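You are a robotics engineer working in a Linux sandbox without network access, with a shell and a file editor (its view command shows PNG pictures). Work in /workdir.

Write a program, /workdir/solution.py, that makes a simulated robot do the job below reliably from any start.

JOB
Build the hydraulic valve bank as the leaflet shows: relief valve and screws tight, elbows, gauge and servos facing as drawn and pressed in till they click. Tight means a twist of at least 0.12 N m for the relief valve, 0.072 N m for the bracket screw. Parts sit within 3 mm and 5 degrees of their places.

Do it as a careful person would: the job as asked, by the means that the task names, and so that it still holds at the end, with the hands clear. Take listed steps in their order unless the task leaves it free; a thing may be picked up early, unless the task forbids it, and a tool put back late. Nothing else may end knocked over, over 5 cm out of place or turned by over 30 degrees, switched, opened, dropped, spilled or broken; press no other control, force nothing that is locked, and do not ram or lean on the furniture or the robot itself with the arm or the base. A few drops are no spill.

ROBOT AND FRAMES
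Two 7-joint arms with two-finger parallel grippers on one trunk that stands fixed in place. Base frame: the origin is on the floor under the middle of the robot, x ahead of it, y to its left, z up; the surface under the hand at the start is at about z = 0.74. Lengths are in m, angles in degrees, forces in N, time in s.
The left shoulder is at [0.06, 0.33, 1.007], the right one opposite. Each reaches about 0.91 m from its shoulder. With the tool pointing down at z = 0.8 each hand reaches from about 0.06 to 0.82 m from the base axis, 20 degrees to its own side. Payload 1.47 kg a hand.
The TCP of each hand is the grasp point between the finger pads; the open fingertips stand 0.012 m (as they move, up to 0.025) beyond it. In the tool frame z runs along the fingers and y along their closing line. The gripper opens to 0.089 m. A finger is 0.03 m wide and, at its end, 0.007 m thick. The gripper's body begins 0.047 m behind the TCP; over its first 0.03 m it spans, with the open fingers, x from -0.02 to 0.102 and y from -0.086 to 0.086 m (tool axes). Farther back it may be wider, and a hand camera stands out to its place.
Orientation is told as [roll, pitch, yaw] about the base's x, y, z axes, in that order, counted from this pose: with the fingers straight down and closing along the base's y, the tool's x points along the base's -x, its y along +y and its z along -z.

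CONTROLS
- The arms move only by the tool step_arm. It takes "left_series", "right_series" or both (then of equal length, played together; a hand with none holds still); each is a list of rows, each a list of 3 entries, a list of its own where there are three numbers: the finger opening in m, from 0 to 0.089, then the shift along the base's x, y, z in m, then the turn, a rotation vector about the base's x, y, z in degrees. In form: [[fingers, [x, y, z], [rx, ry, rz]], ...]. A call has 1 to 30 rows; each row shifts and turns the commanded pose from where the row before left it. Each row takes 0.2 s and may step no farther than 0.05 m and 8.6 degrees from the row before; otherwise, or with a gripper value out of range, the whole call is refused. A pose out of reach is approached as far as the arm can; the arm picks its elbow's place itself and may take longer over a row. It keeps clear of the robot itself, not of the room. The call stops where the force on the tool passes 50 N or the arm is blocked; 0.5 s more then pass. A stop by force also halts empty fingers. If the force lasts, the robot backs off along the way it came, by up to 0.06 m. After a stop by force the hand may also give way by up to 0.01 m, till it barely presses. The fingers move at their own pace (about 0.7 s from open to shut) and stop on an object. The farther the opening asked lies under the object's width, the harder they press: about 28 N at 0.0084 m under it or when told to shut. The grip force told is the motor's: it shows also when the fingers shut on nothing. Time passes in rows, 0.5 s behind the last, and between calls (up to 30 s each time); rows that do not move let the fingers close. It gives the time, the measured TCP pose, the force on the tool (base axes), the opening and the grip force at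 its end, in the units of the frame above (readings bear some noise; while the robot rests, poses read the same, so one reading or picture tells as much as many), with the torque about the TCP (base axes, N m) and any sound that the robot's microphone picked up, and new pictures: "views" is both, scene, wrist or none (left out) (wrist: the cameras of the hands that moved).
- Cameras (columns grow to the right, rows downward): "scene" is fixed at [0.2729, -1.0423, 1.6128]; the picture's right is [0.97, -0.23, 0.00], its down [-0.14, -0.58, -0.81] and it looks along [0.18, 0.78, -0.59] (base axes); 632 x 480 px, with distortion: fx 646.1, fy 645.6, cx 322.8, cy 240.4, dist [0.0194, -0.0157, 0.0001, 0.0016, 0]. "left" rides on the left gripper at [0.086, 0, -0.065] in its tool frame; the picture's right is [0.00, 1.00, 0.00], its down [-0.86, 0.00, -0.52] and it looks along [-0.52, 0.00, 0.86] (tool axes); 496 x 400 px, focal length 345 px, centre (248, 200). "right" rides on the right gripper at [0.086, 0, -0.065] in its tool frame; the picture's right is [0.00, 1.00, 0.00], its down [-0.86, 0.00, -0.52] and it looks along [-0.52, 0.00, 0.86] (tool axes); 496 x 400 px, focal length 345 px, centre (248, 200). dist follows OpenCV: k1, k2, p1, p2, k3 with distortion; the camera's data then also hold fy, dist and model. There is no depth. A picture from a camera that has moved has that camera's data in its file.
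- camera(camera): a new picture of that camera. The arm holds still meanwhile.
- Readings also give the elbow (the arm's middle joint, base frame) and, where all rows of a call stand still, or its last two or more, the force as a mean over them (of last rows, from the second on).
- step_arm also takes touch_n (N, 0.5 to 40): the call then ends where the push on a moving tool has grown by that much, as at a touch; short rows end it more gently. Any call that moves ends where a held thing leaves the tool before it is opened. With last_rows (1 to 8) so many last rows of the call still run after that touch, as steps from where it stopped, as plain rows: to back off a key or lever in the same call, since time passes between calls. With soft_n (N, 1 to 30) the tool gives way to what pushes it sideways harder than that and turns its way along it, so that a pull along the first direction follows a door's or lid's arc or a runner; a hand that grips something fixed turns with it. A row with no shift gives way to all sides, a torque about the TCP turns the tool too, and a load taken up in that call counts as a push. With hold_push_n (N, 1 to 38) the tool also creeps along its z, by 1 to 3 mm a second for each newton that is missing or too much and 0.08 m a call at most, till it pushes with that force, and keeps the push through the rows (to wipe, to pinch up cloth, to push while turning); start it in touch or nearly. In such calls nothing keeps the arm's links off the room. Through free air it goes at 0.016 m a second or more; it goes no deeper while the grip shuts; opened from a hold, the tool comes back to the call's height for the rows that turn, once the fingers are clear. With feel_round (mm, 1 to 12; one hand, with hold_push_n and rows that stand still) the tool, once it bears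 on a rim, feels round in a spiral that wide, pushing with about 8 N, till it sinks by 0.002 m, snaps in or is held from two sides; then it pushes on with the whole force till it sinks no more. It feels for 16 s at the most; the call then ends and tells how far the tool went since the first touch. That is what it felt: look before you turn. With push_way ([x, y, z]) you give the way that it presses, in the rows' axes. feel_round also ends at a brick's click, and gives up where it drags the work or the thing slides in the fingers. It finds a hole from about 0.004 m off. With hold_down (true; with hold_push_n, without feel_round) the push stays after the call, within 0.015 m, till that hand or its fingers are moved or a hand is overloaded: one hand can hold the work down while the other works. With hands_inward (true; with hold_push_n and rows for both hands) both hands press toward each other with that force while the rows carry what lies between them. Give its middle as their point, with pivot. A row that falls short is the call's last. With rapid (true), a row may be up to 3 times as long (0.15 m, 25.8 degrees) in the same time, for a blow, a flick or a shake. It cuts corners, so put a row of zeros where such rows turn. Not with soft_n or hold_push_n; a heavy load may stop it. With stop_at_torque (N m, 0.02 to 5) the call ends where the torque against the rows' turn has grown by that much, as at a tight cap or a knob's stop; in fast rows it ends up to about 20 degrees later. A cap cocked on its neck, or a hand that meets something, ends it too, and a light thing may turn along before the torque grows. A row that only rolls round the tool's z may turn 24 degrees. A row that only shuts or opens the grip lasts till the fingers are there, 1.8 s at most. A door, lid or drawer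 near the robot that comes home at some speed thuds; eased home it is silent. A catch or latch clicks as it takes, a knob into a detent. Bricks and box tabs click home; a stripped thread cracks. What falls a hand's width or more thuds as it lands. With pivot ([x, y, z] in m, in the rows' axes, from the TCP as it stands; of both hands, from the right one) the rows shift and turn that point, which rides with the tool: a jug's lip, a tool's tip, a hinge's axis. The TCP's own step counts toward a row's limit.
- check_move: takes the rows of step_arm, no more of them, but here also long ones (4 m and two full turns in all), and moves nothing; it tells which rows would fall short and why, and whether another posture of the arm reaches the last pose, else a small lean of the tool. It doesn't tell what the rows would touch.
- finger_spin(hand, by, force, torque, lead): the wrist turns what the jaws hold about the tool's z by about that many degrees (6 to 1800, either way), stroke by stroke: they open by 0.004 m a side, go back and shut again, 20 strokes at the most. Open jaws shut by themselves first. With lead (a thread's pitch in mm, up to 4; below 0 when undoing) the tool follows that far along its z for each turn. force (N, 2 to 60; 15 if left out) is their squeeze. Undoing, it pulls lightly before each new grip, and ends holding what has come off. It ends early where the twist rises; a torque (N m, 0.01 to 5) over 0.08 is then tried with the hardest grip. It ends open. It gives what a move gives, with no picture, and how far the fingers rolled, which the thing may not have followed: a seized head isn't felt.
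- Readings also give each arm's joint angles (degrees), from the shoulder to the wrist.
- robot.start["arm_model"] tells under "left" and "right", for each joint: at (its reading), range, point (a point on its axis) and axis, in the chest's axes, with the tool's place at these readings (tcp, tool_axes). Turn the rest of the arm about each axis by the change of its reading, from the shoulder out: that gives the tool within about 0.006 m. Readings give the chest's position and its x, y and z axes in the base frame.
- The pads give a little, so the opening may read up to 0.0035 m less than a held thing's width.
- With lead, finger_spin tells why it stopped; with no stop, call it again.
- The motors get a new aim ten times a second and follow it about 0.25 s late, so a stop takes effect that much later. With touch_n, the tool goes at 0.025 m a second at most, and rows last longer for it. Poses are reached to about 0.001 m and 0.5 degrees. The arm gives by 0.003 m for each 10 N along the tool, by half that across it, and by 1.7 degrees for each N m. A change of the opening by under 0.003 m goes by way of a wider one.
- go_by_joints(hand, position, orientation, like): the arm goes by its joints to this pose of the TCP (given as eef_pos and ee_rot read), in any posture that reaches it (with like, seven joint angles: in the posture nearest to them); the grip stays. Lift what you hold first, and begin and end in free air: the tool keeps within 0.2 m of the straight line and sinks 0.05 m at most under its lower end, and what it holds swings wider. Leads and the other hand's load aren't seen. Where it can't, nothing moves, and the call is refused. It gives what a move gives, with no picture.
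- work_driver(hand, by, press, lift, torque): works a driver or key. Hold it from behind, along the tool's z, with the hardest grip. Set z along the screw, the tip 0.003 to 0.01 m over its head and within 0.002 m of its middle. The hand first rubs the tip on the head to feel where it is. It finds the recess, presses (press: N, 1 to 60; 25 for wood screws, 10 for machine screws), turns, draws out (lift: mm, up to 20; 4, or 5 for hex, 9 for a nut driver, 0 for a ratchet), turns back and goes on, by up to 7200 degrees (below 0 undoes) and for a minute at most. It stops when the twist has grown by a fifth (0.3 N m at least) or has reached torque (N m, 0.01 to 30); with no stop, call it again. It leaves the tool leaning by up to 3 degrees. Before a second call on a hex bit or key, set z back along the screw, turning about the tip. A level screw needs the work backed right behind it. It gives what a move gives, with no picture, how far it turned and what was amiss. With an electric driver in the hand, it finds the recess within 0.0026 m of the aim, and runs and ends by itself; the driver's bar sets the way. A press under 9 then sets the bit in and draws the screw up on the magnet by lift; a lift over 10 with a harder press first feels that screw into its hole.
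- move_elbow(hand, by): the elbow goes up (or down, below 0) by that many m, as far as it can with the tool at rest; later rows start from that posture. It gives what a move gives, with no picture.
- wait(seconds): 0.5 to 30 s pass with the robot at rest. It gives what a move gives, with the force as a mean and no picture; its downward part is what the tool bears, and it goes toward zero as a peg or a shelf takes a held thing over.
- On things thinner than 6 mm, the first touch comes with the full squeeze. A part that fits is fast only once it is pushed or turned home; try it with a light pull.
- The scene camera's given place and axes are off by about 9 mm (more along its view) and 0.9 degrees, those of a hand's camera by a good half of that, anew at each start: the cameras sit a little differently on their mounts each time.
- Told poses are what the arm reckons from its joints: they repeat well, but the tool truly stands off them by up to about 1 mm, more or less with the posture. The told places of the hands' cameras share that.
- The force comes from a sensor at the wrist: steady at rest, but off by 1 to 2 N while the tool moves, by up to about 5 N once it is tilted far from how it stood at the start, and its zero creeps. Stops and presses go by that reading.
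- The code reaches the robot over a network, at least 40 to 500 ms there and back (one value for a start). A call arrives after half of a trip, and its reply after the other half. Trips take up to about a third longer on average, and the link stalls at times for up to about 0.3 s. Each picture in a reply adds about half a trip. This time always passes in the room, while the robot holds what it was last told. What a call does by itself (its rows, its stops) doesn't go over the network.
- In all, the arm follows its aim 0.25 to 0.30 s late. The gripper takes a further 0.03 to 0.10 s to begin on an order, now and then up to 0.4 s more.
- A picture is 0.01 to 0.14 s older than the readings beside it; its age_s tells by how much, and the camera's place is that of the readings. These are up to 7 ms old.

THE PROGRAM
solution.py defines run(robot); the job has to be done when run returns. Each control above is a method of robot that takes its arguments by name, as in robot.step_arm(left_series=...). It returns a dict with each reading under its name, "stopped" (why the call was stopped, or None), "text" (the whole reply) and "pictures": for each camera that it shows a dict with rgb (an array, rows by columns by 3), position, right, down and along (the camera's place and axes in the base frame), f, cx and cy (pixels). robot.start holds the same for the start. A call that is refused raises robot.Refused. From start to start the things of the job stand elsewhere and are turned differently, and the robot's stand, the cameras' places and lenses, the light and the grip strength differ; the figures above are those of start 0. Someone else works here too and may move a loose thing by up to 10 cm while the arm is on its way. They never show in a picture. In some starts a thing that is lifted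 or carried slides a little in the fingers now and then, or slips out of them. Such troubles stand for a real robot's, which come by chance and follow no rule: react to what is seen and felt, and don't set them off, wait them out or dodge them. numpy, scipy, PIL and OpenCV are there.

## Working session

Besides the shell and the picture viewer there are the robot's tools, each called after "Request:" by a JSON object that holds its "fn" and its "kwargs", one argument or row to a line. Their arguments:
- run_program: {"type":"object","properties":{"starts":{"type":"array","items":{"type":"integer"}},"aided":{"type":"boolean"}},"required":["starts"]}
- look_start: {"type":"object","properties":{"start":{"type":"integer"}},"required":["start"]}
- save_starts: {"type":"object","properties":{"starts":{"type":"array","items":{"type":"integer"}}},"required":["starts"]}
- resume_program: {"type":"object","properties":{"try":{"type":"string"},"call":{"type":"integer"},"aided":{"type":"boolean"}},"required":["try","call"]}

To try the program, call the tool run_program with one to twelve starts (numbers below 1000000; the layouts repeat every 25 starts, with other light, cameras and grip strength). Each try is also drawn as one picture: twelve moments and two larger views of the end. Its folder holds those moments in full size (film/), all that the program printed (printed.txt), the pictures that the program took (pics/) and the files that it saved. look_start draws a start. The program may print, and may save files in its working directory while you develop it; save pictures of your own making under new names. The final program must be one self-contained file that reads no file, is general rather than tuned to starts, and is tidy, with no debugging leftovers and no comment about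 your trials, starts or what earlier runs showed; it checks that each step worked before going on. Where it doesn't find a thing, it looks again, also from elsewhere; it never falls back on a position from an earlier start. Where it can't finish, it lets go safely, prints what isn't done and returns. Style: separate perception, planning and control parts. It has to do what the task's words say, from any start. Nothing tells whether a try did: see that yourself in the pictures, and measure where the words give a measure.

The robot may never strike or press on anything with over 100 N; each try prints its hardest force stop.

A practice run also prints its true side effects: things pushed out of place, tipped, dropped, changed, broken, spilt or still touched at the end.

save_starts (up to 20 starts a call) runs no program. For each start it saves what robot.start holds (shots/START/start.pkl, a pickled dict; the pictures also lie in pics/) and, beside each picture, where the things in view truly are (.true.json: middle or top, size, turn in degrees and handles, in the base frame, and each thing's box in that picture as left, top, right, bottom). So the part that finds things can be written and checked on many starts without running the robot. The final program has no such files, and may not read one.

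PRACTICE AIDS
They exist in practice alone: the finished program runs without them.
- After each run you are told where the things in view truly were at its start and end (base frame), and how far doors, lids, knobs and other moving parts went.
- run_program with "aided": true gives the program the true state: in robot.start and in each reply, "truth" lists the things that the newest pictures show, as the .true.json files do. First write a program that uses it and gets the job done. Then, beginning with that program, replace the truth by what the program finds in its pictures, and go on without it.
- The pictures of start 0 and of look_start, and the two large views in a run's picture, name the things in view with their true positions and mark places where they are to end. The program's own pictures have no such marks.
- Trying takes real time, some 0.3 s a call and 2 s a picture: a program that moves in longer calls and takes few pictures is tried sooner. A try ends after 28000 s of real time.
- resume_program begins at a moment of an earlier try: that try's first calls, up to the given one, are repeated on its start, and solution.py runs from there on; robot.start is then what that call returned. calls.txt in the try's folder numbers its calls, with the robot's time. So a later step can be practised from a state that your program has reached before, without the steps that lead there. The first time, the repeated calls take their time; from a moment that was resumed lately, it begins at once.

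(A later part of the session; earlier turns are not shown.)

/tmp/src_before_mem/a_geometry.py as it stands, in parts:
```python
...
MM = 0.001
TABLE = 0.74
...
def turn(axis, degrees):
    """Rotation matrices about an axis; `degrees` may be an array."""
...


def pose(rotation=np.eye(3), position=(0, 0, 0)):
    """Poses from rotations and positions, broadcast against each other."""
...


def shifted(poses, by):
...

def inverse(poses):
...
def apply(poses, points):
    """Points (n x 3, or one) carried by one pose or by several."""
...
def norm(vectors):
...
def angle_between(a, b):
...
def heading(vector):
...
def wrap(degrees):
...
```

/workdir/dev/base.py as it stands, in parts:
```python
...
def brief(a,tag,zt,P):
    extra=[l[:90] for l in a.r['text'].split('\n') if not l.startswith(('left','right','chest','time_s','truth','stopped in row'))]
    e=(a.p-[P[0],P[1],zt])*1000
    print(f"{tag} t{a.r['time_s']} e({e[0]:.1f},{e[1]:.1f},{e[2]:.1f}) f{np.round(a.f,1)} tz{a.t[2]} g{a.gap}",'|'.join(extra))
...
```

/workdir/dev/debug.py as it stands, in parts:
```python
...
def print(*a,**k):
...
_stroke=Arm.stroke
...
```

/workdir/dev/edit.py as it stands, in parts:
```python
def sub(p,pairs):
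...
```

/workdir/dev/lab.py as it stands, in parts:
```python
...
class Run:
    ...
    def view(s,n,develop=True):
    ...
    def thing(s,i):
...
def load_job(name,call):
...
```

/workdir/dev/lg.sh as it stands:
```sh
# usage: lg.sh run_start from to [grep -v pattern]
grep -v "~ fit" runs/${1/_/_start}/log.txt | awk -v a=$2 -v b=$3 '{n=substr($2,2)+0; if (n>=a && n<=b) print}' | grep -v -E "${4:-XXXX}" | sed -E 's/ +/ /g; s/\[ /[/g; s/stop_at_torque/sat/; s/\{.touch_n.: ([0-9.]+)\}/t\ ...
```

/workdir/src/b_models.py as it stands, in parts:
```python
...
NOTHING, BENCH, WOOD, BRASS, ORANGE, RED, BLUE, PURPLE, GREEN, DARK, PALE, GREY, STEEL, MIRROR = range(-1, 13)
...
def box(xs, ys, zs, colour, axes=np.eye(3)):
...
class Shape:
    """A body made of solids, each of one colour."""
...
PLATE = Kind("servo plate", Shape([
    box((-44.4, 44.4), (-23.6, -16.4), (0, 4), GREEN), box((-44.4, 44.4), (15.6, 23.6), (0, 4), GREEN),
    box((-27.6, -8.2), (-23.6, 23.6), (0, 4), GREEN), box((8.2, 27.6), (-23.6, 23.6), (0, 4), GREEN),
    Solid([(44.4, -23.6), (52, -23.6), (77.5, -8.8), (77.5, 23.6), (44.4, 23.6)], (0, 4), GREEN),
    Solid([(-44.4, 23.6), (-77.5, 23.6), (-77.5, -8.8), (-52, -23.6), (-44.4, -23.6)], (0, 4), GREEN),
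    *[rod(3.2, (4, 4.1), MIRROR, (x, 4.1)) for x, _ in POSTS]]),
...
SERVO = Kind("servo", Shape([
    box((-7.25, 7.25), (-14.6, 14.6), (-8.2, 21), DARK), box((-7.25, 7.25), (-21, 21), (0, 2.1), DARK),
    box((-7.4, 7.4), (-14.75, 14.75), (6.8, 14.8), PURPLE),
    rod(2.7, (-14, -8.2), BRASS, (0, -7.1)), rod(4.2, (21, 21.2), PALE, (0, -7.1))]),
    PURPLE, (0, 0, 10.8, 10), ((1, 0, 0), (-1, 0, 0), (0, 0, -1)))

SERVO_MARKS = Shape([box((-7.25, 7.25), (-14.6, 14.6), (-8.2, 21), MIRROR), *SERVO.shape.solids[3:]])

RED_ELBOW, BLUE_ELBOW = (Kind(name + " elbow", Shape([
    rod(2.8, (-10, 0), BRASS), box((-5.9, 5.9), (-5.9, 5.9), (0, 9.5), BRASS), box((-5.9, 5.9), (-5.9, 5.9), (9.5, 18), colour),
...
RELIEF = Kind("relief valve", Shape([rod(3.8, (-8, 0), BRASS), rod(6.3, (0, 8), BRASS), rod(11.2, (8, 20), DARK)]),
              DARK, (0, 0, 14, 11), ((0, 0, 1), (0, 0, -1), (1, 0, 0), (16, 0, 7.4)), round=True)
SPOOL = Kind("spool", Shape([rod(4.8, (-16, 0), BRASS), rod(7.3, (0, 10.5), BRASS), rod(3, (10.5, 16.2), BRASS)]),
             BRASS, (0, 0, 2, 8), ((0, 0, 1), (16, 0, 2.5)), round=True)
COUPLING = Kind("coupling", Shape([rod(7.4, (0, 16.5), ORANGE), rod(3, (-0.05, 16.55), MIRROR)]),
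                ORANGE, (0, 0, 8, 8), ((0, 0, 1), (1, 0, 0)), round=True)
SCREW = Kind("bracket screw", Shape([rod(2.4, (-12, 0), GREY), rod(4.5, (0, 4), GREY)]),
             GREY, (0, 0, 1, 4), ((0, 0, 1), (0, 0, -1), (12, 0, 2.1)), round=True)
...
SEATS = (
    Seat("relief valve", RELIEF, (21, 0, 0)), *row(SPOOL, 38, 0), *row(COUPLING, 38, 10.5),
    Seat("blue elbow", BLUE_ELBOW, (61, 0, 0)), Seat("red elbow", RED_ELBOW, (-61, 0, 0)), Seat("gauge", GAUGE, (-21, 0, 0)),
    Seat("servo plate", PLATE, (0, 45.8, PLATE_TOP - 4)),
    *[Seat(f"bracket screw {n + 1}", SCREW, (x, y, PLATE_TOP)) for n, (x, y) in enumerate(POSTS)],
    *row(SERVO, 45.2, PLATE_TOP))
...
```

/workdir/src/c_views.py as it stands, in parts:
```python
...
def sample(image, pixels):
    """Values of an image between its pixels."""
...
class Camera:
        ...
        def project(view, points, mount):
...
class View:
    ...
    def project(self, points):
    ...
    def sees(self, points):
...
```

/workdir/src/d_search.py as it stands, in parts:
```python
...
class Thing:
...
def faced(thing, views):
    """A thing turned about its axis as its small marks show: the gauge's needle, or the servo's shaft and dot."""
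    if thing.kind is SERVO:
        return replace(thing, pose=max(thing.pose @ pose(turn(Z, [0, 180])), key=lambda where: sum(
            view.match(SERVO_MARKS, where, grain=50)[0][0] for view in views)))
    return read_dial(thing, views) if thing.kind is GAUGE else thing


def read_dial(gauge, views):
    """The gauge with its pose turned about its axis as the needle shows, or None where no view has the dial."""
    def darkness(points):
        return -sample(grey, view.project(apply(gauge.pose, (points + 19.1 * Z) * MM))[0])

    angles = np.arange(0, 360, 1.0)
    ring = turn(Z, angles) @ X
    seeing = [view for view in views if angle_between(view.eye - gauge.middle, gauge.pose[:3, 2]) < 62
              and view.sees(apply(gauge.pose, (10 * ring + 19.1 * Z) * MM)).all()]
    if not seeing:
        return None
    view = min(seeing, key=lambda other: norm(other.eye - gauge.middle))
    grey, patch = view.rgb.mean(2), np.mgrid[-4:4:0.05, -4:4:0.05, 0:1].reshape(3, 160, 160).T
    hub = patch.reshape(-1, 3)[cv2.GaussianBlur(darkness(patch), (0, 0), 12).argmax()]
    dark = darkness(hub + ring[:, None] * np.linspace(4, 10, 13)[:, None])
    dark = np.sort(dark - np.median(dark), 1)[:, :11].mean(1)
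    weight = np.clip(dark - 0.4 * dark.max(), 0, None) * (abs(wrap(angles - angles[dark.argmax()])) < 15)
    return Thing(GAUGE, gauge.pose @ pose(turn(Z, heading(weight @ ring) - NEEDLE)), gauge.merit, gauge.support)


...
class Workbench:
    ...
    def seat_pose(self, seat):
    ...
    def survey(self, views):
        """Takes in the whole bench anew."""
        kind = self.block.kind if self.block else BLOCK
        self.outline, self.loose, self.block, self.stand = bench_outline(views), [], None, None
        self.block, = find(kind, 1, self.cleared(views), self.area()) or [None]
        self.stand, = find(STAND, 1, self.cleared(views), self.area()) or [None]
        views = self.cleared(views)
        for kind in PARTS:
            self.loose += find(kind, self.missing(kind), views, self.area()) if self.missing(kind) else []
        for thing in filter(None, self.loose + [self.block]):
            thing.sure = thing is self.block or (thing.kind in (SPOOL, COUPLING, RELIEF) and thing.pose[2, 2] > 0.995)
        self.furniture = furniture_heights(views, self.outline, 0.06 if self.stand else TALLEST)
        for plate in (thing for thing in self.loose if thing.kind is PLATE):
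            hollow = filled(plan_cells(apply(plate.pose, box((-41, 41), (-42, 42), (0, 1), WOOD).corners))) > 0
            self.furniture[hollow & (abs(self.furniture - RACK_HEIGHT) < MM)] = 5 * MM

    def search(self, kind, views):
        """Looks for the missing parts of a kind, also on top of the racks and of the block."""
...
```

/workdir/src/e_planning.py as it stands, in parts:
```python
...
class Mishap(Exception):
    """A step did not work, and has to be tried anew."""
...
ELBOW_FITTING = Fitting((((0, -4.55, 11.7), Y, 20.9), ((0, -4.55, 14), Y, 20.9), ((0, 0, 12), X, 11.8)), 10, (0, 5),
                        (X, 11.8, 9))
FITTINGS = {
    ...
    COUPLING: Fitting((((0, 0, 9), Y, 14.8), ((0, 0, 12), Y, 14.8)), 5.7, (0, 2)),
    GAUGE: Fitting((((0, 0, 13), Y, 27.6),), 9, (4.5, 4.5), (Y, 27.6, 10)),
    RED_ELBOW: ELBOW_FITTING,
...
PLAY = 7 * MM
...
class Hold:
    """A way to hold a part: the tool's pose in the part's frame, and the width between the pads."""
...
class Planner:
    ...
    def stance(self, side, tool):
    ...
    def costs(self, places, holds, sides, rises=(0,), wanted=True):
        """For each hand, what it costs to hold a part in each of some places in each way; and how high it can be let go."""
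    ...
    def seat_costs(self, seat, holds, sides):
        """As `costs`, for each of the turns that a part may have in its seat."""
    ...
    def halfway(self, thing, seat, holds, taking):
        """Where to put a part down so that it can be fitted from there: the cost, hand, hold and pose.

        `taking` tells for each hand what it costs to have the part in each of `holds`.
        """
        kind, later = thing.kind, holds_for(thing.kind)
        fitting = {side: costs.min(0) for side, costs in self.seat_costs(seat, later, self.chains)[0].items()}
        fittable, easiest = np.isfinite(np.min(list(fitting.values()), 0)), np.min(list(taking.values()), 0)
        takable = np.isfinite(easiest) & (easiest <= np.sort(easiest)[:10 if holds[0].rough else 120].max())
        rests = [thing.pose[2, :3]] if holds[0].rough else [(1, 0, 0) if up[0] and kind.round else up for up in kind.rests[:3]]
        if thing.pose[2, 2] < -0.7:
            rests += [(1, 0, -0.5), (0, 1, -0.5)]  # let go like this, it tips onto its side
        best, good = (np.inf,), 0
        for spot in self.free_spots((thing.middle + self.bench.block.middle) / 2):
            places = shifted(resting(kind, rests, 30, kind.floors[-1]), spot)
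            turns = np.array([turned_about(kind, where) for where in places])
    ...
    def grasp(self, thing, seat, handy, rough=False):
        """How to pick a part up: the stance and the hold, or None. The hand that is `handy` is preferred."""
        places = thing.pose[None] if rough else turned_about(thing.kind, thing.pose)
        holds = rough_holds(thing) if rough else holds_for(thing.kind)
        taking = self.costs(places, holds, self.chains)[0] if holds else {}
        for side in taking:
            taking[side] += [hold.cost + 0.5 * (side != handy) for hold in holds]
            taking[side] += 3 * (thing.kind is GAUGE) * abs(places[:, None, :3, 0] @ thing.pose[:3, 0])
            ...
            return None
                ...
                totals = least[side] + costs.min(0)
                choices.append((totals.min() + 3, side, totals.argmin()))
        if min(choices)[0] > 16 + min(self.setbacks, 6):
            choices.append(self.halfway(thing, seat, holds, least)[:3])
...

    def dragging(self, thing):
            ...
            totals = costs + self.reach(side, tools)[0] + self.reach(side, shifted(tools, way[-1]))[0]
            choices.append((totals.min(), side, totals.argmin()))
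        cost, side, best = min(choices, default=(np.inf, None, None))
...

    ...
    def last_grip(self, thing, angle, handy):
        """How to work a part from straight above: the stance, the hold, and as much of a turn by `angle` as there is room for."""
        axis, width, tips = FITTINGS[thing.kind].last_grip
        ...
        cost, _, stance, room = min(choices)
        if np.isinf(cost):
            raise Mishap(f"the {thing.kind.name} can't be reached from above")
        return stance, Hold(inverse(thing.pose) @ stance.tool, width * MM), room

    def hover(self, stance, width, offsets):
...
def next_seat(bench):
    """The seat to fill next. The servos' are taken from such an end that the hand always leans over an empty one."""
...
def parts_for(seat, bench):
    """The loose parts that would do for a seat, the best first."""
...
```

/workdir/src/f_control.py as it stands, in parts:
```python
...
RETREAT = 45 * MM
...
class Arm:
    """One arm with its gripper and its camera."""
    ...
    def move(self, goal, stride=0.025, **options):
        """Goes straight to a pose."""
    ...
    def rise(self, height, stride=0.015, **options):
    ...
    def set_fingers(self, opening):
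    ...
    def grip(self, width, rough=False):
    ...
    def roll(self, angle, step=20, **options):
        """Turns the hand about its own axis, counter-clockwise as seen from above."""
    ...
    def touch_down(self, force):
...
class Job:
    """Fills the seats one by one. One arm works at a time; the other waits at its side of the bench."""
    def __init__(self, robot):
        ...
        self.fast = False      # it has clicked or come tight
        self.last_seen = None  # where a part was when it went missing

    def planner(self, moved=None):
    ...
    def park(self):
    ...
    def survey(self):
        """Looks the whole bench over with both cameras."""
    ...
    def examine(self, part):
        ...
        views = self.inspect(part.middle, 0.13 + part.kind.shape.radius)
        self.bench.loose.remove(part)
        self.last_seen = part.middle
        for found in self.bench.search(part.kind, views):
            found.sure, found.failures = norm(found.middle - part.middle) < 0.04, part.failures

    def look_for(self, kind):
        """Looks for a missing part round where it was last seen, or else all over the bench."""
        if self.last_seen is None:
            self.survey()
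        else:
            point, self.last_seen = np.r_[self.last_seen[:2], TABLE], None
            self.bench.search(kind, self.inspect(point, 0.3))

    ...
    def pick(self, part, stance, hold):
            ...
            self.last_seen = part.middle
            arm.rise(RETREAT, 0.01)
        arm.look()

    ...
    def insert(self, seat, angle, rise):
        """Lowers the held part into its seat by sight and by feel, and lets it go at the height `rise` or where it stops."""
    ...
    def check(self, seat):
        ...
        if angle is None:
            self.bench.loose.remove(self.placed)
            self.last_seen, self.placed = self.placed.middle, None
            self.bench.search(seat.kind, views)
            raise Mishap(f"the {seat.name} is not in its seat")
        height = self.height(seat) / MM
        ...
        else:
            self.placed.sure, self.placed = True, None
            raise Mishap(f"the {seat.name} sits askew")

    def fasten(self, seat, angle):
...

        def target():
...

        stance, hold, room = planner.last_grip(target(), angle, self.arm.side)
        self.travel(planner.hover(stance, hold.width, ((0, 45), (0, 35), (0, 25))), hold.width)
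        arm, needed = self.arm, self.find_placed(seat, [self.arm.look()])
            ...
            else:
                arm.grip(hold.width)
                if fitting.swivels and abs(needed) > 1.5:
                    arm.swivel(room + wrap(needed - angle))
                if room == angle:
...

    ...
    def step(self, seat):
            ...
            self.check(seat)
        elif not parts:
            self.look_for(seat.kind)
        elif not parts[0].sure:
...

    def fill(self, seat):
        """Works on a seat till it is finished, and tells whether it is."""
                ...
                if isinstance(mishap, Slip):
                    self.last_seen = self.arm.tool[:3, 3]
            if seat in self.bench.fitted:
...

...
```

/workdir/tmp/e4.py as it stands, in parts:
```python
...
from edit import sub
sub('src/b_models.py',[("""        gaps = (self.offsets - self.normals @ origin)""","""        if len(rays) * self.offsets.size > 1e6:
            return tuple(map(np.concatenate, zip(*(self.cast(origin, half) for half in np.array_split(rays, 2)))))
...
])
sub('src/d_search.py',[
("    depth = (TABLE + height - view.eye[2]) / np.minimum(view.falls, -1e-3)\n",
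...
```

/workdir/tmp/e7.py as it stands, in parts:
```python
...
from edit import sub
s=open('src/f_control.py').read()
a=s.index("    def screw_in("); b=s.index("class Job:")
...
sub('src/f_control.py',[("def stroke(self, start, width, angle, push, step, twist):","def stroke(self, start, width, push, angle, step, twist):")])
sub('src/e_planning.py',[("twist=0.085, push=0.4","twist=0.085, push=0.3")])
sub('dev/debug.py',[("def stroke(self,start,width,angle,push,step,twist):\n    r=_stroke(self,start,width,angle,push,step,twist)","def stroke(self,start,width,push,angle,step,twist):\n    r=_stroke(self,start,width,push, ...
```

```bash
cd /workdir && for s in 15 19; do echo == $s; W=220 bash dev/lg.sh 041_$s 0 9999 "moved|travel|park" | awk '/fill spool/{p=1} /fill coupling/{p=0} p' | sed -e 's/np.float64//' -e 's/stopped in //' -e 's/ tz[-0-9.]* / /' -e 's/ j7 [-0-9.]*//' | cut -c8-150 | awk '/fill/{n++} {a[n]=a[n] "\n" $0; if(/PRINT/) bad[n]=1} END{for(i=1;i<=n;i++) if(bad[i]) print a[i]}' | awk '/step t/{k++; if(k>9) next} !/step t/{k=0} {print}' | head -48; done
```

```text
== 15

#156 fill spool 2
#156 fetch spool m0.81 [399.5 -12.5 760.9] yaw13.6 up[0 0 100] e[0.5 -0.5 5. ] tyaw-32.0 tilt0 spool 2
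#156 = grasp (left [399.5 -12.5 786.4] tilt0 q[37 19 8 126 -4 36 -133], hold w15 slant0 [-0. 0. 25.5]) [10s]
#158 ~ follow 44 (v158) spool m0.88 [395.6 -12.2 760.7] yaw13.6 up[0 0 100] e[-3.4 -0.2 4.8] tyaw-32.0 tilt0
#159 . step t6 [395.9 -12.1 801.1] f [0. -0.1 0. ] gap21.6 g0.1 
#160 . step t4 [396.3 -12.5 786.4] f [0. 0. 0.2] gap21.6 g0.1 
#161 . step t4 [395. -12.6 786.6] f [0. 0. 0.] gap21.6 g0.1 
#164 ~ follow 45 (v164) spool m0.79 [395.5 -11.4 804.6] yaw13.7 up[0 0 100] e[-3.5 -0.4 2.7] tyaw-32.0 tilt1
#164 HELD kept [0 0 100] e[-3.4 -0.6 3.7] tyaw-32.0 tilt1
#164 = seating (30, 0.001429) 
#164 insert spool 2 30 0.001429
#166 ~ follow 46 (v166) spool m0.79 [560.9 -0.8 809.1] yaw-61.6 up[2 -1 100] e[-1.1 1.2 1.2] tyaw-108.0 tilt1
#166 HELD kept [0 0 100] e[-1.2 1.2 2.9] tyaw-108.0 tilt1
#166 ~ follow 47 (v166) valve block m0.93 [522.7 0. 760.1] yaw-91.5 up[1 0 100] e[-0.8 -0.7] tyaw-92.0
#167 . step t4 [560.5 -0.6 812.6] f [-0.1 0. -0.5] gap14.8 g28.2 
#168 ~ follow 48 (v168) spool m0.78 [560.7 -1.2 784.5] yaw-61.6 up[3 -1 100] e[-1.3 1.8 1.6] tyaw-108.0 tilt1
#168 HELD kept [0 0 100] e[-1.4 1.8 3.8] tyaw-108.0 tilt1
#168 ~ follow 49 (v168) valve block m0.93 [522.7 0.2 760.3] yaw-91.5 up[1 0 100] e[-0.8 -0.6] tyaw-92.0
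#169 . step t4 [560.7 -0.4 807.7] f [-0.4 0.4 1.9] gap14.8 g28.0 
#170 ~ follow 50 (v170) spool m0.76 [561. -0.8 780.7] yaw-61.3 up[0 1 100] e[-1. 2.2 1.8] tyaw-107.0 tilt1
#170 HELD kept [0 1 100] e[-1. 2.2 2.9] tyaw-107.0 tilt1
#170 ~ follow 51 (v170) valve block m0.93 [522.7 0.1 760.3] yaw-91.5 up[0 0 100] e[-0.8 -0.6] tyaw-92.0
#171 . step t4 [560.9 -0.7 807.7] f [0. -0.1 0.9] gap14.8 g27.6 row 1: TOUCH
#172 PRINT spool 2: the spool 2 did not go in
#172 = seating (-15, 0) 
#172 insert spool 2 -15 0
#174 ~ follow 52 (v174) spool m0.75 [561. -1.6 808.4] yaw-106.5 up[3 0 100] e[-0. 0.4 0.5] tyaw-152.0 tilt1
#174 HELD kept [0 0 100] e[0.2 1. 3.4] tyaw-152.0 tilt1
#174 ~ follow 53 (v174) valve block m0.95 [522.4 -0.4 760.6] yaw-91.5 up[1 -1 100] e[-1.1 -1.2] tyaw-92.0
#175 . step t4 [560.8 -1.2 811.5] f [-0.2 -0.1 -0.5] gap14.8 g27.9 
#176 ~ follow 54 (v176) spool m0.76 [560.1 -2.2 782.6] yaw-106.3 up[2 -1 100] e[0.1 0.8 0.7] tyaw-152.0 tilt0
#176 HELD kept [0 0 100] e[0.4 1.3 3.7] tyaw-152.0 tilt0
#176 ~ follow 55 (v176) valve block m0.95 [522.4 0.2 760.4] yaw-91.5 up[1 0 100] e[-1.1 -0.5] tyaw-92.0
#177 . step t4 [560.6 -0.5 807.8] f [-0.1 0. 1.5] gap14.8 g27.9 
#178 ~ follow 56 (v178) spool m0.76 [560.2 -1.6 778.8] yaw-106.9 up[2 0 100] e[0.2 0.4 -0.1] tyaw-153.0 tilt1
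#178 HELD kept [0 0 100] e[0.4 1. 3. ] tyaw-153.0 tilt1
#178 ~ follow 57 (v178) valve block m0.94 [522.5 -0. 760.5] yaw-91.4 up[1 0 100] e[-1. -0.7] tyaw-92.0
#179 . step t4 [560.3 -0.8 807.8] f [-0.1 -0.1 1.1] gap14.8 g27.6 row 1: TOUCH
#180 PRINT spool 2: the spool 2 did not go in
#180 lay_down spool 2
#180 = laying [448. 0. 756.] up[0 0 100] [16s]
#183 . step t4 [448.3 -0.1 788.4] f [-0.1 0.3 0.1] gap14.8 g28.2 
#184 . step t2.5 [448. 0. 788.] f [0. 0. 0.2] gap14.8 g27.8 row 2: TOUCH
#186 examine spool m0.00 [448. 0. 756.] yaw-165.0 up[0 0 100] e[-112. 2. -22.9] tyaw-153.0 tilt1
#193 = search (spool m0.94 [444.9 0.3 756. ] yaw4.7 up[-1 0 100] e[-0.1 -0.7 0.1] tyaw147.0 tilt0) 
#193 fetch spool m0.94 [444.9 0.3 756. ] yaw4.7 up[-1 0 100] e[-0.1 -0.7 0.1] tyaw147.0 tilt0 spool 2
#193 = grasp (left [445. 0.2 781.5] tilt0 q[34 23 7 120 -4 38 33], hold w15 slant0 [0. 0. 25.5]) [12s]
== 19

#137 fill spool 1
#137 fetch spool m0.84 [504.3 -2.9 756. ] yaw-2.7 up[0 0 100] e[-0.7 1.1 0.1] tyaw109.0 tilt0 spool 1
#137 = grasp (left [512.2 -1.2 780.5] tilt0 q[31 32 5 106 -4 42 -129], hold w15 slant0 [8. -0. 24.5]) [6s]
#140 ~ follow 34 (v140) spool m0.88 [503.5 -4.9 756. ] yaw-2.7 up[0 0 100] e[-1.5 -0.9 0.1] tyaw109.0 tilt0
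#141 . step t6 [510.9 -2.9 796.7] f [-1. -0.5 0.5] gap21.7 g0.1 
#142 . step t4 [510.9 -3.9 780.6] f [0.3 -0.3 0.5] gap21.7 g0.1 
#143 . step t4 [510.6 -2.6 779.8] f [-0.2 -0.7 -0.1] gap21.7 g0.0 
#146 ~ follow 35 (v146) spool m0.88 [503.7 -4.1 801.8] yaw-2.9 up[2 0 100] e[-1.3 -1.1 -0.1] tyaw109.0 tilt1
#146 HELD kept [-1 0 100] e[-1.3 -1.2 -0.2] tyaw109.0 tilt1
#146 = seating (-15, 0.002857) 
#146 insert spool 1 -15 0.002857
#147 . go_b [646.2 -20.1 835.1] f [-0.3 -0.2 -0.3] gap0.0 g17.3 stopped: the held thing left the tool
#147 PRINT spool 1: the part has slipped out of the fingers
#147 fetch spool m0.79 [784.9 256.1 755.9] yaw-8.3 up[0 0 100] e[1.9 0.1 -0. ] tyaw-22.0 tilt0 spool 1
#147 = grasp (left [789.1 257.9 781.5] tilt10 q[7 60 -1 58 -5 53 32], hold w15 slant10 [-9. 0. 24.4]) [9s]
#150 ~ follow 36 (v150) spool m0.91 [782.9 255.1 755.9] yaw-8.3 up[0 0 100] e[-0.1 -0.9 -0. ] tyaw-22.0 tilt0
#151 . step t6 [786.9 257. 797. ] f [-0.6 0.1 0.1] gap22.0 g0.0 
#152 . step t4 [787.7 257.3 781.6] f [0.1 -0.7 0.1] gap22.0 g0.1 
#153 . step t4 [786.9 256.8 781.6] f [-0.6 -0.8 0.1] gap22.0 g0.1 
#156 ~ follow 37 (v156) spool m0.88 [782.6 255.3 800.3] yaw-8.6 up[0 -1 100] e[-0.4 -0.7 -0.6] tyaw-22.0 tilt0
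#156 HELD kept [0 0 100] e[-0.5 -0.8 -0. ] tyaw-22.0 tilt0
#156 = seating (-60, 0.002857) 
#156 insert spool 1 -60 0.002857
#158 ~ follow 38 (v158) spool m0.81 [645.9 -27.3 811.6] yaw28.4 up[-1 0 100] e[-0.1 -0.3 -1.3] tyaw23.0 tilt0
#158 HELD kept [0 0 100] e[0. -0.4 -0.8] tyaw23.0 tilt0
#158 ~ follow 39 (v158) valve block m0.94 [685.5 8. 760.6] yaw88.5 up[0 -1 100] e[-1. -0.3] tyaw89.0
#159 . step t4 [649.6 -23.4 818. ] f [-0.2 -0.1 1.3] gap14.8 g21.1 row 7: TOUCH
#160 ~ follow 40 (v160) spool m0.84 [647.5 -27.1 791.6] yaw28.9 up[1 0 100] e[-0.5 -0.1 -1.3] tyaw24.0 tilt1
#160 HELD kept [1 -1 100] e[-0.4 -0.3 -0.6] tyaw24.0 tilt1
#160 ~ follow 41 (v160) valve block m0.95 [685.2 8. 760.8] yaw88.6 up[0 -1 100] e[-1.3 -0.3] tyaw89.0
#161 . step t4 [649.1 -23.8 817.9] f [-0.1 -0.4 1.7] gap14.8 g21.0 row 3: TOUCH
#162 ~ follow 42 (v162) spool m0.84 [646.9 -27.6 791.7] yaw28.3 up[1 0 100] e[-1.1 -0.6 -1.2] tyaw23.0 tilt0
#162 HELD kept [0 -1 100] e[-1.1 -0.7 -0.7] tyaw23.0 tilt0
#162 ~ follow 43 (v162) valve block m0.94 [685.3 7.8 760.7] yaw88.5 up[0 0 100] e[-1.2 -0.5] tyaw89.0
#163 . step t4 [649.6 -23.5 817.8] f [0. -0.6 1.5] gap14.8 g20.9 row 3: TOUCH
#164 PRINT spool 1: the spool 1 did not go in
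#164 = seating (-45, 0.002857) 
#164 insert spool 1 -45 0.002857
#166 ~ follow 44 (v166) spool m0.83 [646.2 -27.7 810.5] yaw43.6 up[0 -1 100] e[-0.8 -0.7 -1.4] tyaw38.0 tilt0
#166 HELD kept [0 0 100] e[-0.8 -0.8 -0.8] tyaw38.0 tilt0
#166 ~ follow 45 (v166) valve block m0.94 [685.4 7.7 760.1] yaw88.6 up[0 -1 100] e[-1.1 -0.6] tyaw89.0
#167 . step t4 [648. -22.8 818. ] f [0.1 -0.1 1.1] gap14.8 g21.1 row 7: TOUCH
#168 ~ follow 46 (v168) spool m0.84 [646.9 -27. 791.8] yaw43.5 up[1 0 100] e[-0.1 -1. -1.1] tyaw38.0 tilt0
#168 HELD kept [0 -1 100] e[-0.1 -1.1 -0.6] tyaw38.0 tilt0
#168 ~ follow 47 (v168) valve block m0.93 [685.3 7.9 760.8] yaw88.5 up[0 -1 100] e[-1.2 -0.4] tyaw89.0
#169 . step t4 [648.2 -23. 818. ] f [0.1 0.1 1.4] gap14.8 g20.3 row 3: TOUCH
#170 ~ follow 48 (v170) spool m0.84 [646.9 -27.2 791.7] yaw43.5 up[0 0 100] e[-1.1 -1.2 -1.2] tyaw38.0 tilt0
```

```bash
cd /workdir && W=220 bash dev/lg.sh 041_19 170 330 "moved|travel|park|HELD|follow|step t|off" | sed -e 's/np.float64//' | cut -c8-170 | head -60; grep -h "PRINT" runs/041_start*/log.txt | cut -c14- | sed 's/^ *PRINT [a-z0-9 ]*: //' | sort | uniq -c | sort -rn
```

```text
#171 . step t4 [647.7 -22.7 818.1] f [-0.3 -0.3 0.8] tz-0.01 gap14.8 g21.0 j7 110.4 stopped in row 3: TOUCH
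#172 PRINT spool 1: the spool 1 did not go in
#172 lay_down spool 1
#172 = laying [586. 100. 756.] up[0 0 100] [17s]
#175 . step t4 [588.9 96.4 789.4] f [-0.5 -0.2 -0.2] tz0.01 gap14.8 g21.1 j7 -26.8 
#176 . step t2.5 [589.6 96.9 781.3] f [-0.5 -0.1 0. ] tz0.01 gap14.8 g20.9 j7 -27.0 stopped in row 8: TOUCH
#178 examine spool m0.00 [586. 100. 756.] yaw-75.0 up[0 0 100] e[-54. 128. -12.9] tyaw110.0 tilt96
#183 = search (spool m0.90 [586. 100.2 755.2] yaw-0.0 up[0 0 100] e[-1. -0.8 -0.7] tyaw-80.0 tilt0) 
#183 fetch spool m0.90 [586. 100.2 755.2] yaw-0.0 up[0 0 100] e[-1. -0.8 -0.7] tyaw-80.0 tilt0 spool 1
#183 = grasp (left [588.1 108. 779.7] tilt0 q[22 34 1 103 0 43 98], hold w15 slant0 [-8. 0. 24.5]) [9s]
#187 . step t6 [588.3 107.9 795. ] f [-1.1 -0.1 0.3] tz0.0 gap22.0 g0.0 j7 98.2 
#188 . step t4 [587.1 106.3 779.6] f [-0.2 -0.3 0.1] tz-0.01 gap22.0 g0.1 j7 98.0 
#191 = seating (-90, 0.002857) 
#191 insert spool 1 -90 0.002857
#194 . step t4 [648.9 -19.6 810.5] f [-0.4 -0.2 -0.5] tz0.0 gap14.8 g20.6 j7 104.0 
#196 . step t4 [649. -19.9 804.6] f [-0.2 0.2 -0.4] tz-0.01 gap14.8 g21.0 j7 103.5 
#198 . step t4 [648.1 -20. 802.9] f [-0.7 -0.3 0.1] tz-0.01 gap14.8 g20.3 j7 104.0 
#199 . step t4 [648.5 -20. 803.1] f [-0.2 -0.8 0.4] tz0.0 gap14.8 g20.4 j7 103.8 
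#200 . step t3 [649.4 -20.1 801.5] f [-0.3 -0.5 0.3] tz-0.01 gap14.8 g21.0 j7 103.8 stopped in row 4: TOUCH
#201 . step t3 [648.1 -21.2 799.7] f [-0.1 -2.8 -0.4] tz0.01 gap14.8 g21.4 j7 103.7 stopped in row 4: TOUCH
#202 . step t4 [650.5 -18.4 802.8] f [-0.5 -1. 0. ] tz0.0 gap14.8 g20.6 j7 103.9 
#203 . step t3 [650.8 -19.1 801.4] f [-0.6 -0.3 0.2] tz0.0 gap14.8 g21.2 j7 103.9 stopped in row 4: TOUCH
#204 . step t3 [650.5 -18.6 801.3] f [0. -0.4 0.4] tz0.0 gap14.8 g21.2 j7 103.8 stopped in row 4: TOUCH
#205 . step t4 [647.5 -18.3 803.4] f [-0.3 -0.3 -0.6] tz0.0 gap14.8 g20.9 j7 103.9 
#206 . step t3 [647.7 -18.4 801.4] f [-0.6 -0.6 0.2] tz0.0 gap14.8 g21.3 j7 103.9 stopped in row 5: TOUCH
#207 . step t3 [648. -18.6 801.4] f [-0.8 -0.5 0.4] tz-0.01 gap14.8 g20.9 j7 103.9 stopped in row 3: TOUCH
#208 . step t4 [646.8 -20.7 803.6] f [-0.3 -0.3 0. ] tz-0.01 gap14.8 g21.1 j7 104.1 
#209 . step t3 [647.6 -21. 787.2] f [1.8 -0.8 1.1] tz0.01 gap14.8 g21.3 j7 104.2 
#211 check spool 1
#212 ~ seated 60 (v212) spool m0.82 [646.5 -27.4 760.6] yaw88.3 up[0 0 100] e[-0.5 -0.4 -0.3] tyaw-80.0 tilt0
#212 = find_placed 0.2251 
#212 fill spool 2
#212 fetch spool m0.81 [526.8 337.8 756. ] yaw6.7 up[0 0 100] e[0.8 0.8 0.1] tyaw-5.0 tilt0 spool 2
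#212 = grasp (left [526.8 337.8 781.4] tilt0 q[-1 17 0 129 0 33 51], hold w15 slant0 [-0. -0. 25.5]) [7s]
#215 . step t6 [525.5 336.7 797. ] f [-0.9 -0.3 -0.4] tz-0.01 gap21.7 g0.1 j7 51.2 
#216 . step t4 [524.4 336.9 782.1] f [-0.6 -0.3 0.1] tz-0.01 gap21.7 g0.0 j7 50.6 
#217 . step t4 [525.4 335.8 781.1] f [-1. -0.3 -0.3] tz-0.01 gap21.7 g0.1 j7 50.4 
#220 = seating (-120, 0) 
#220 insert spool 2 -120 0
#225 . step t4 [646.3 9. 820.3] f [-0.6 -0.3 -0.2] tz0.0 gap14.8 g20.7 j7 41.9 
#227 . step t4 [646.2 8.8 814.8] f [-0.9 -0.6 -0.4] tz0.0 gap14.8 g20.7 j7 41.9 
#229 . step t4 [646.6 9. 812.6] f [-0.9 -0.5 0. ] tz0.0 gap14.8 g21.2 j7 42.1 
#230 . step t4 [646.3 8.8 812.3] f [-1. -0.4 -0.2] tz-0.01 gap14.8 g20.9 j7 42.0 
#231 . step t3 [646.3 8.6 794. ] f [-0.5 -0.3 -0.3] tz0.0 gap14.8 g20.8 j7 42.0 
#233 check spool 2
#234 ~ seated 70 (v234) spool m0.79 [647.3 8.4 760.7] yaw85.9 up[0 0 100] e[-0.7 -1.6 -0.2] tyaw-43.0 tilt0
#234 = find_placed 2.554 
#234 fill spool 3
#234 look_for spool
#239 = search () 
#239 look_for spool
#239 survey
#282 examine spool m0.65 [599. -24.5 747.3] yaw-59.4 up[99 0 15] e[0.9 1.6 0.3] tyaw-179.0 tilt81
#290 = search (spool m0.93 [597.6 -24.7 747.1] yaw-60.7 up[99 0 15] e[-0.5 1.4 0.1] tyaw-179.0 tilt81) 
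#290 fetch spool m0.93 [597.6 -24.7 747.1] yaw-60.7 up[99 0 15] e[-0.5 1.4 0.1] tyaw-179.0 tilt81 spool 3
#290 = grasp None 
#290 = dragging None 
#290 = grasp (right [595.8 -20.2 778.2] tilt20 q[38 36 -6 105 -25 29 69], hold w14 slant68 [-7.9 3.9 30.2] ROUGH) [19s]
#294 . step t6 [596.7 -20.8 793.9] f [0.2 -0.1 0.2] tz-0.01 gap20.7 g0.0 j7 67.9 
#295 . step t4 [595.1 -21.4 777.8] f [0.4 0.1 0.2] tz-0.01 gap20.7 g0.0 j7 68.9 
     15 the fingers did not shut squarely on the part
     12 the blue elbow can't be reached from above
      5 PRINT The valve bank is built.
      5 PRINT Not done: blue elbow, red elbow, gauge, servo plate, bracket screw 1, bracket screw 2, servo 1, servo 2, servo 3
      2 the spool 2 did not go in
      2 the spool 1 did not go in
      2 the servo 3 sits askew
      2 the servo 2 sits askew
      2 the part has slipped out of the fingers
      2 the fingers met something on their way down
      1 there is no way to take hold of the spool
      1 the blue elbow is not where it was
```

```bash
cd /workdir && cat dev/edit.py && grep -n "def paint_out" -A14 src/c_views.py && grep -n "def sees" -A8 src/c_views.py && grep -n "def behind" -A10 src/c_views.py && grep -n "^def sample" -A8 src/*.py
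```

```text
def sub(p,pairs):
    s=open(p).read()
    for a,b in pairs:
        assert s.count(a)==1,(p,a,s.count(a)); s=s.replace(a,b)
    open(p,'w').write(s)
242:    def paint_out(self, shape, where):
243-        """Makes the pixels that a body explains count for nothing else."""
244-        colour, window = self.drawing(shape, where, 5)
245-        shown = self.materials[self.rows[window]]
246-        for own in np.unique(colour[colour != NOTHING]):
247-            near = cv2.dilate(np.uint8(colour == own), np.ones((9, 9))) > 0
248-            self.rows[window][near & ((shown == own) | (shown >= DARK))] = len(self.materials) - 1
249-
250-    def match(self, shape, where, shifts=np.zeros((1, 3)), grain=20):
251-        """For each shift of a body, the summed odds of its colours and the area in sight, in square mm."""
252-        middle = apply(where, shape.middle)
253-        centre, distance = self.project(middle)
254-        pixels = self.project(apply(where, shape.corners))[0]
255-        (left, top), (right, bottom) = pixels.min(0), pixels.max(0)
256-        step = np.sqrt((right - left) * (bottom - top)) / grain
201:    def sees(self, points):
202-        pixels, depth = self.project(points)
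203-        return depth < lookup(self.free, pixels)
204-
205-    def cast(self, shape, where, pixels):
206-        rays = self.rays(pixels.reshape(-1, 2)) @ where[:3, :3]
207-        depth, colour = shape.cast(apply(inverse(where), self.eye), rays)
208-        return depth.reshape(pixels.shape[:-1]), colour.reshape(pixels.shape[:-1])
209-
215:    def behind(self, shape, where):
216-        """This view with all that a body hides left out."""
217-        view = copy.copy(self)
218-        (left, top), (right, bottom) = self.frame(shape, where)
219-        if right > left and bottom > top:
220-            depth = self.cast(shape, where, np.mgrid[left:right:2, top:bottom:2].T + 0.5)[0]
221-            depth = cv2.erode(np.minimum(depth, FAR).repeat(2, 0).repeat(2, 1), np.ones((3, 3)))[:bottom - top, :right - left]
222-            view.free = self.free.copy()
223-            view.free[top:bottom, left:right] = np.minimum(self.free[top:bottom, left:right], depth)
224-        return view
225-
src/c_views.py:36:def sample(image, pixels):
src/c_views.py-37-    """Values of an image between its pixels."""
src/c_views.py-38-    flat = pixels.reshape(len(pixels), -1, 2).astype(np.float32)
src/c_views.py-39-    values = cv2.remap(np.float32(image), flat, None, cv2.INTER_LINEAR, borderMode=cv2.BORDER_REPLICATE)
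src/c_views.py-40-    return values.reshape(pixels.shape[:-1] + image.shape[2:])
src/c_views.py-41-
src/c_views.py-42-
src/c_views.py-43-def lookup(image, pixels):
src/c_views.py-44-    """Values of an image at the nearest pixels; the border stands for all beyond it."""
```

```bash
cd /workdir && cat > tmp/ed.py <<'E'
import sys; sys.path.insert(0,'dev')
from edit import sub
sub('src/b_models.py',[("""SERVO_MARKS = Shape([box((-7.25, 7.25), (-14.6, 14.6), (-8.2, 21), MIRROR), *SERVO.shape.solids[3:]])
""","""SERVO_MARKS = Shape([box((-7.25, 7.25), (-14.6, 14.6), (-8.2, 21), MIRROR), *SERVO.shape.solids[3:]])
SERVO_DOT = np.array([0, -7.1, 21.2])
""")])
sub('src/d_search.py',[('''    """A thing turned about its axis as its small marks show: the gauge's needle, or the servo's shaft and dot."""
    if thing.kind is SERVO:
''','''    """A thing turned about its axis as its small marks show: the gauge's needle, or the servo's shaft and dot."""
    if thing.kind is SERVO and thing.pose[2, 2] > 0.9:
        return read_dot(thing, views)
    if thing.kind is SERVO:
'''),
('''def read_dial(gauge, views):''','''def read_dot(servo, views):
    """An upright servo facing as the dot on its top shows, or None where no view has that face."""
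    ring = turn(Z, np.arange(0, 360, 30)) @ X
    poses = servo.pose @ pose(turn(Z, [0, 180]))
    spots = apply(poses, (SERVO_DOT + np.vstack([1.5 * ring, 6 * ring])) * MM)
    greys = [sample(view.rgb.mean(2), view.project(spots)[0]) for view in views if view.sees(spots).all()]
    if not greys:
        return None
    inside, around = np.median(np.reshape(greys, (-1, 2, 2, len(ring))), -1).T
    return replace(servo, pose=poses[abs(inside - around).sum(1).argmax()])


def read_dial(gauge, views):'''),
('''            thing.sure = thing is self.block or (thing.kind in (SPOOL, COUPLING, RELIEF) and thing.pose[2, 2] > 0.995)
''','''            standing = thing.pose[2, 2] > 0.995 and apply(thing.pose, thing.kind.shape.corners)[:, 2].min() < TABLE + 1.5 * MM
            thing.sure = thing is self.block or (thing.kind in (SPOOL, COUPLING, RELIEF) and standing)
''')])
sub('src/e_planning.py',[
("                        (X, 11.8, 9))","                        (X, 11.8, 11))"),
("9, (4.5, 4.5), (Y, 27.6, 10)),","9, (4.5, 4.5), (Y, 27.6, 12)),"),
("""        fitting = {side: costs.min(0) for side, costs in self.seat_costs(seat, later, self.chains)[0].items()}
""","""        fitting = {side: costs.min(0) + [hold.cost for hold in later] for side, costs in self.seat_costs(seat, later, self.chains)[0].items()}
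"""),
("choices.append((totals.min() + 3, side, totals.argmin()))","choices.append((totals.min(), side, totals.argmin()))"),
("if min(choices)[0] > 16 + min(self.setbacks, 6):","if min(choices)[0] > 13 + min(self.setbacks, 6):"),
('''        """How to work a part from straight above: the stance, the hold, and as much of a turn by `angle` as there is room for."""''',
'''        """How to work a part from straight above, or None: the stance, the hold, and as much of a turn by `angle` as there is room for."""'''),
("""        if np.isinf(cost):
            raise Mishap(f"the {thing.kind.name} can't be reached from above")
        return stance, Hold(inverse(thing.pose) @ stance.tool, width * MM), room
""","""        return (stance, Hold(inverse(thing.pose) @ stance.tool, width * MM), room) if np.isfinite(cost) else None
"""),
])
sub('src/f_control.py',[
("""        self.last_seen = None  # where a part was when it went missing""","""        self.lost_at = None    # where a part was when it went missing"""),
("""        self.bench.loose.remove(part)
        self.last_seen = part.middle
        for found in self.bench.search(part.kind, views):
            found.sure, found.failures = norm(found.middle - part.middle) < 0.04, part.failures
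""","""        for found in self.search_anew(part, views):
            found.sure, found.failures = norm(found.middle - part.middle) < 0.04, part.failures

    def search_anew(self, part, views):
        self.bench.loose.remove(part)
        found = self.bench.search(part.kind, views)
        self.lost_at = None if found else part.middle
        return found
"""),
("""        if self.last_seen is None:
            self.survey()
        else:
            point, self.last_seen = np.r_[self.last_seen[:2], TABLE], None
""","""        if self.lost_at is None:
            self.survey()
        else:
            point, self.lost_at = np.r_[self.lost_at[:2], TABLE], None
"""),
("""            self.last_seen = part.middle
            arm.rise(RETREAT, 0.01)""","""            arm.rise(RETREAT, 0.01)"""),
("""            self.bench.loose.remove(self.placed)
            self.last_seen, self.placed = self.placed.middle, None
            self.bench.search(seat.kind, views)
            raise""","""            self.search_anew(self.placed, views)
            self.placed = None
            raise"""),
("""            self.placed.sure, self.placed = True, None
            raise Mishap(f"the {seat.name} sits askew")
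""","""            self.give_up_placed(f"the {seat.name} sits askew")

    def give_up_placed(self, reason):
        \"\"\"The part in its seat counts as a loose one again, to be taken out and fitted anew.\"\"\"
        self.placed.sure, self.placed = True, None
        raise Mishap(reason)
"""),
("""        stance, hold, room = planner.last_grip(target(), angle, self.arm.side)
""","""        stance, hold, room = (planner.last_grip(target(), angle, self.arm.side)
                              or self.give_up_placed(f"the {seat.name} can't be reached from above"))
"""),
("""            else:
                arm.grip(hold.width)
                if fitting.swivels and""","""            elif fitting.swivels or not arm.clicked:
                arm.grip(hold.width)
                if fitting.swivels and"""),
("""        elif not parts:
            self.look_for""","""        elif self.lost_at is not None or not parts:
            self.look_for"""),
("self.last_seen = self.arm.tool[:3, 3]","self.lost_at = self.arm.tool[:3, 3]"),
])
E
python tmp/ed.py && grep -n last_seen src/*.py dev/*.py; cat > tmp/t2.py <<'E'
exec(open('dev/lab.py').read())
for s in (4,11,15,23,24):
    R=Run(f'041_start{s}'); out=[]
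    for i,f in enumerate(R.fits):
        if f['kind']=='servo' and f['tag']=='seated':
            t=R.thing(i); vs=[R.view(n) for n in f['views']]
            g=faced(t,vs)
            tr=min([x for x in vs[0].truth if x['name']=='valve servo'],key=lambda x:norm(t.middle-x['centre']))
            out.append(None if g is None else round(wrap(heading(g.pose[:3,0])-tr['yaw'])))
    print(s,out)
E
python tmp/t2.py
cat > tmp/t3.py <<'E'
exec(open('dev/lab.py').read())
job=load_job('041_1',354); seat=next_seat(job.bench)
for a in (-39,-90,-135,-170,170,135,90,45,20):
    P=job.planner(job.placed); t=Thing(seat.kind,job.bench.seat_pose(seat)@pose(turn(Z,-a)))
    r=P.last_grip(t,a,'right'); print(a, r and r[2])
job=load_job('041_8',348)
seat=next_seat(job.bench); part=parts_for(seat,job.bench)[0]
t=time.time(); st,h=job.planner(part).grasp(part,seat,'right'); print(st.side,angle_between(st.tool[:3,2],-Z),angle_between(h.tool[:3,2],-Z),time.time()-t)
E
python tmp/t3.py
```

```text
4 [0, 0, 0, 0, 0, 0, -1]
11 [-1, 0, 0, 0, 0, 0, 0]
15 [0, 0, 0, 0, 0, 0, 0, 0, 0]
23 [0, -1, 0, 0, 0, 0, 0, 0, -1]
24 [-1, -1, -1, 0, 0, 0, 0, -1, 0]
-39 -39.0
-90 -90.0
-135 -135.0
-170 -170.0
170 170.0
135 135.0
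90 90.0
45 45.0
20 20.0
left 64.73426916360464 25.000000000000004 15.150774240493774
```

```bash
cd /workdir && cat > dev/exp_screw.py <<'E'
def next_seat(bench):
    return [s for s in SEATS if s.kind in (PLATE,SCREW) and s not in bench.fitted][0]
def _build(self):
    for self.arm in self.arms.values(): self.park()
    self.survey()
    while len(self.bench.fitted)<2 and self.fill(next_seat(self.bench)): pass
Job.build=_build
_log=log; MUTE=[False]
def log(*a):
    if not (MUTE[0] and a[0]==' .'): _log(*a)
def yaws(self):
    self.robot.camera(camera=self.side)
    t=[x for x in TRUTH['now'] if x['name']=='bracket screw' and norm(np.array(x['centre'][:2])-self.tool[:2,3])<0.01]
    b=[x for x in TRUTH['now'] if x['name']=='valve block']
    return (int(wrap(t[0]['yaw']-b[0]['yaw'])),t[0]['centre'][2]) if t and b else None
def trial(self,start,width,pre,post,thr,ang,tag):
    self.move(start); self.touch_down(3); z0=self.tool[2,3]; f0=self.push
    if pre: self.rise(pre*MM)
    z=lambda: round((self.tool[2,3]-z0)*1000,1)
    za=z(); self.set_fingers(0); gap=self.gap; z1=z(); f1=self.push
    if post: self.rise(post*MM)
    z2=z(); f2=self.push; roll=self.joints[6]
    self.roll(-ang,3,stop_at_torque=thr); met='torque grew' in self.stopped; turned=abs(self.joints[6]-roll); g2=self.gap; z3=z(); f3=self.push
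    if tag=='tight' and g2>.004: self.roll(-24,3)
    self.set_fingers(width+PLAY); self.rise(2*MM); self.roll(abs(self.joints[6]-roll))
    self.rise(20*MM); y=yaws(self)
    log('TRIAL',tag,pre,post,thr,'MET' if met else '-',round(turned),'gap',round(gap*1000,1),round(g2*1000,1),'z',za,z1,z2,z3,'f',f0,f1,f2,f3,y)
VARS=((0,0),(0,0.7),(0.9,-0.3),(-0.6,1.3))
_screw=Arm.screw_in; DONE=[]
def screw_in(self,width,angle,fitting):
    MUTE[0]=True
    start=shifted(self.tool,1.5*MM*Z)
    if not DONE:
        DONE.append(1); self.rise(20*MM); log('TRIAL start',yaws(self))
        for thr in (0.02,0.04):
            for v in VARS: trial(self,start,width,*v,thr,57,'loose')
        self.move(start)
    self.move(start); self.touch_down(3); self.rise(0.9*MM); s2=self.tool
    for _ in range(16):
        try:
            if _stroke(self,s2,width,0,-200,20,0.04) and _stroke(self,s2,width,0,-30,3,0.04): break
        except Mishap: self.move(s2); self.touch_down(3); self.rise(0.5*MM); s2=self.tool; log('TRIAL miss')
    for thr in (0.055,0.07,0.085,0.1):
        for v in VARS: trial(self,start,width,*v,thr,45,'tight')
    self.move(start); MUTE[0]=False
    return True
Arm.screw_in=screw_in
E
cat dev/build.py; python dev/build.py "MOST_STEPS=20" dev/exp_screw.py
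```

```text
import glob,sys,re
src='\n'.join(open(f).read().rstrip('\n')+'\n' if i==0 else open(f).read().rstrip('\n')+'\n' for i,f in enumerate(sorted(glob.glob('/workdir/src/[a-z]_*.py'))))
src=re.sub(r'\n+(# =+\n# \w)',r'\n\n\n\1',src)
if sys.argv[1:]==['final']: src=''.join(l for l in src.splitlines(True) if '#DBG' not in l)
else: src+=open('/workdir/dev/debug.py').read()+'\n'+'\n'.join(open(a).read() if a.endswith('.py') else a for a in sys.argv[1:])+'\n'
compile(src,'solution.py','exec'); open('/workdir/solution.py','w').write(src); print(len(src.splitlines()),'lines')
2241 lines
```

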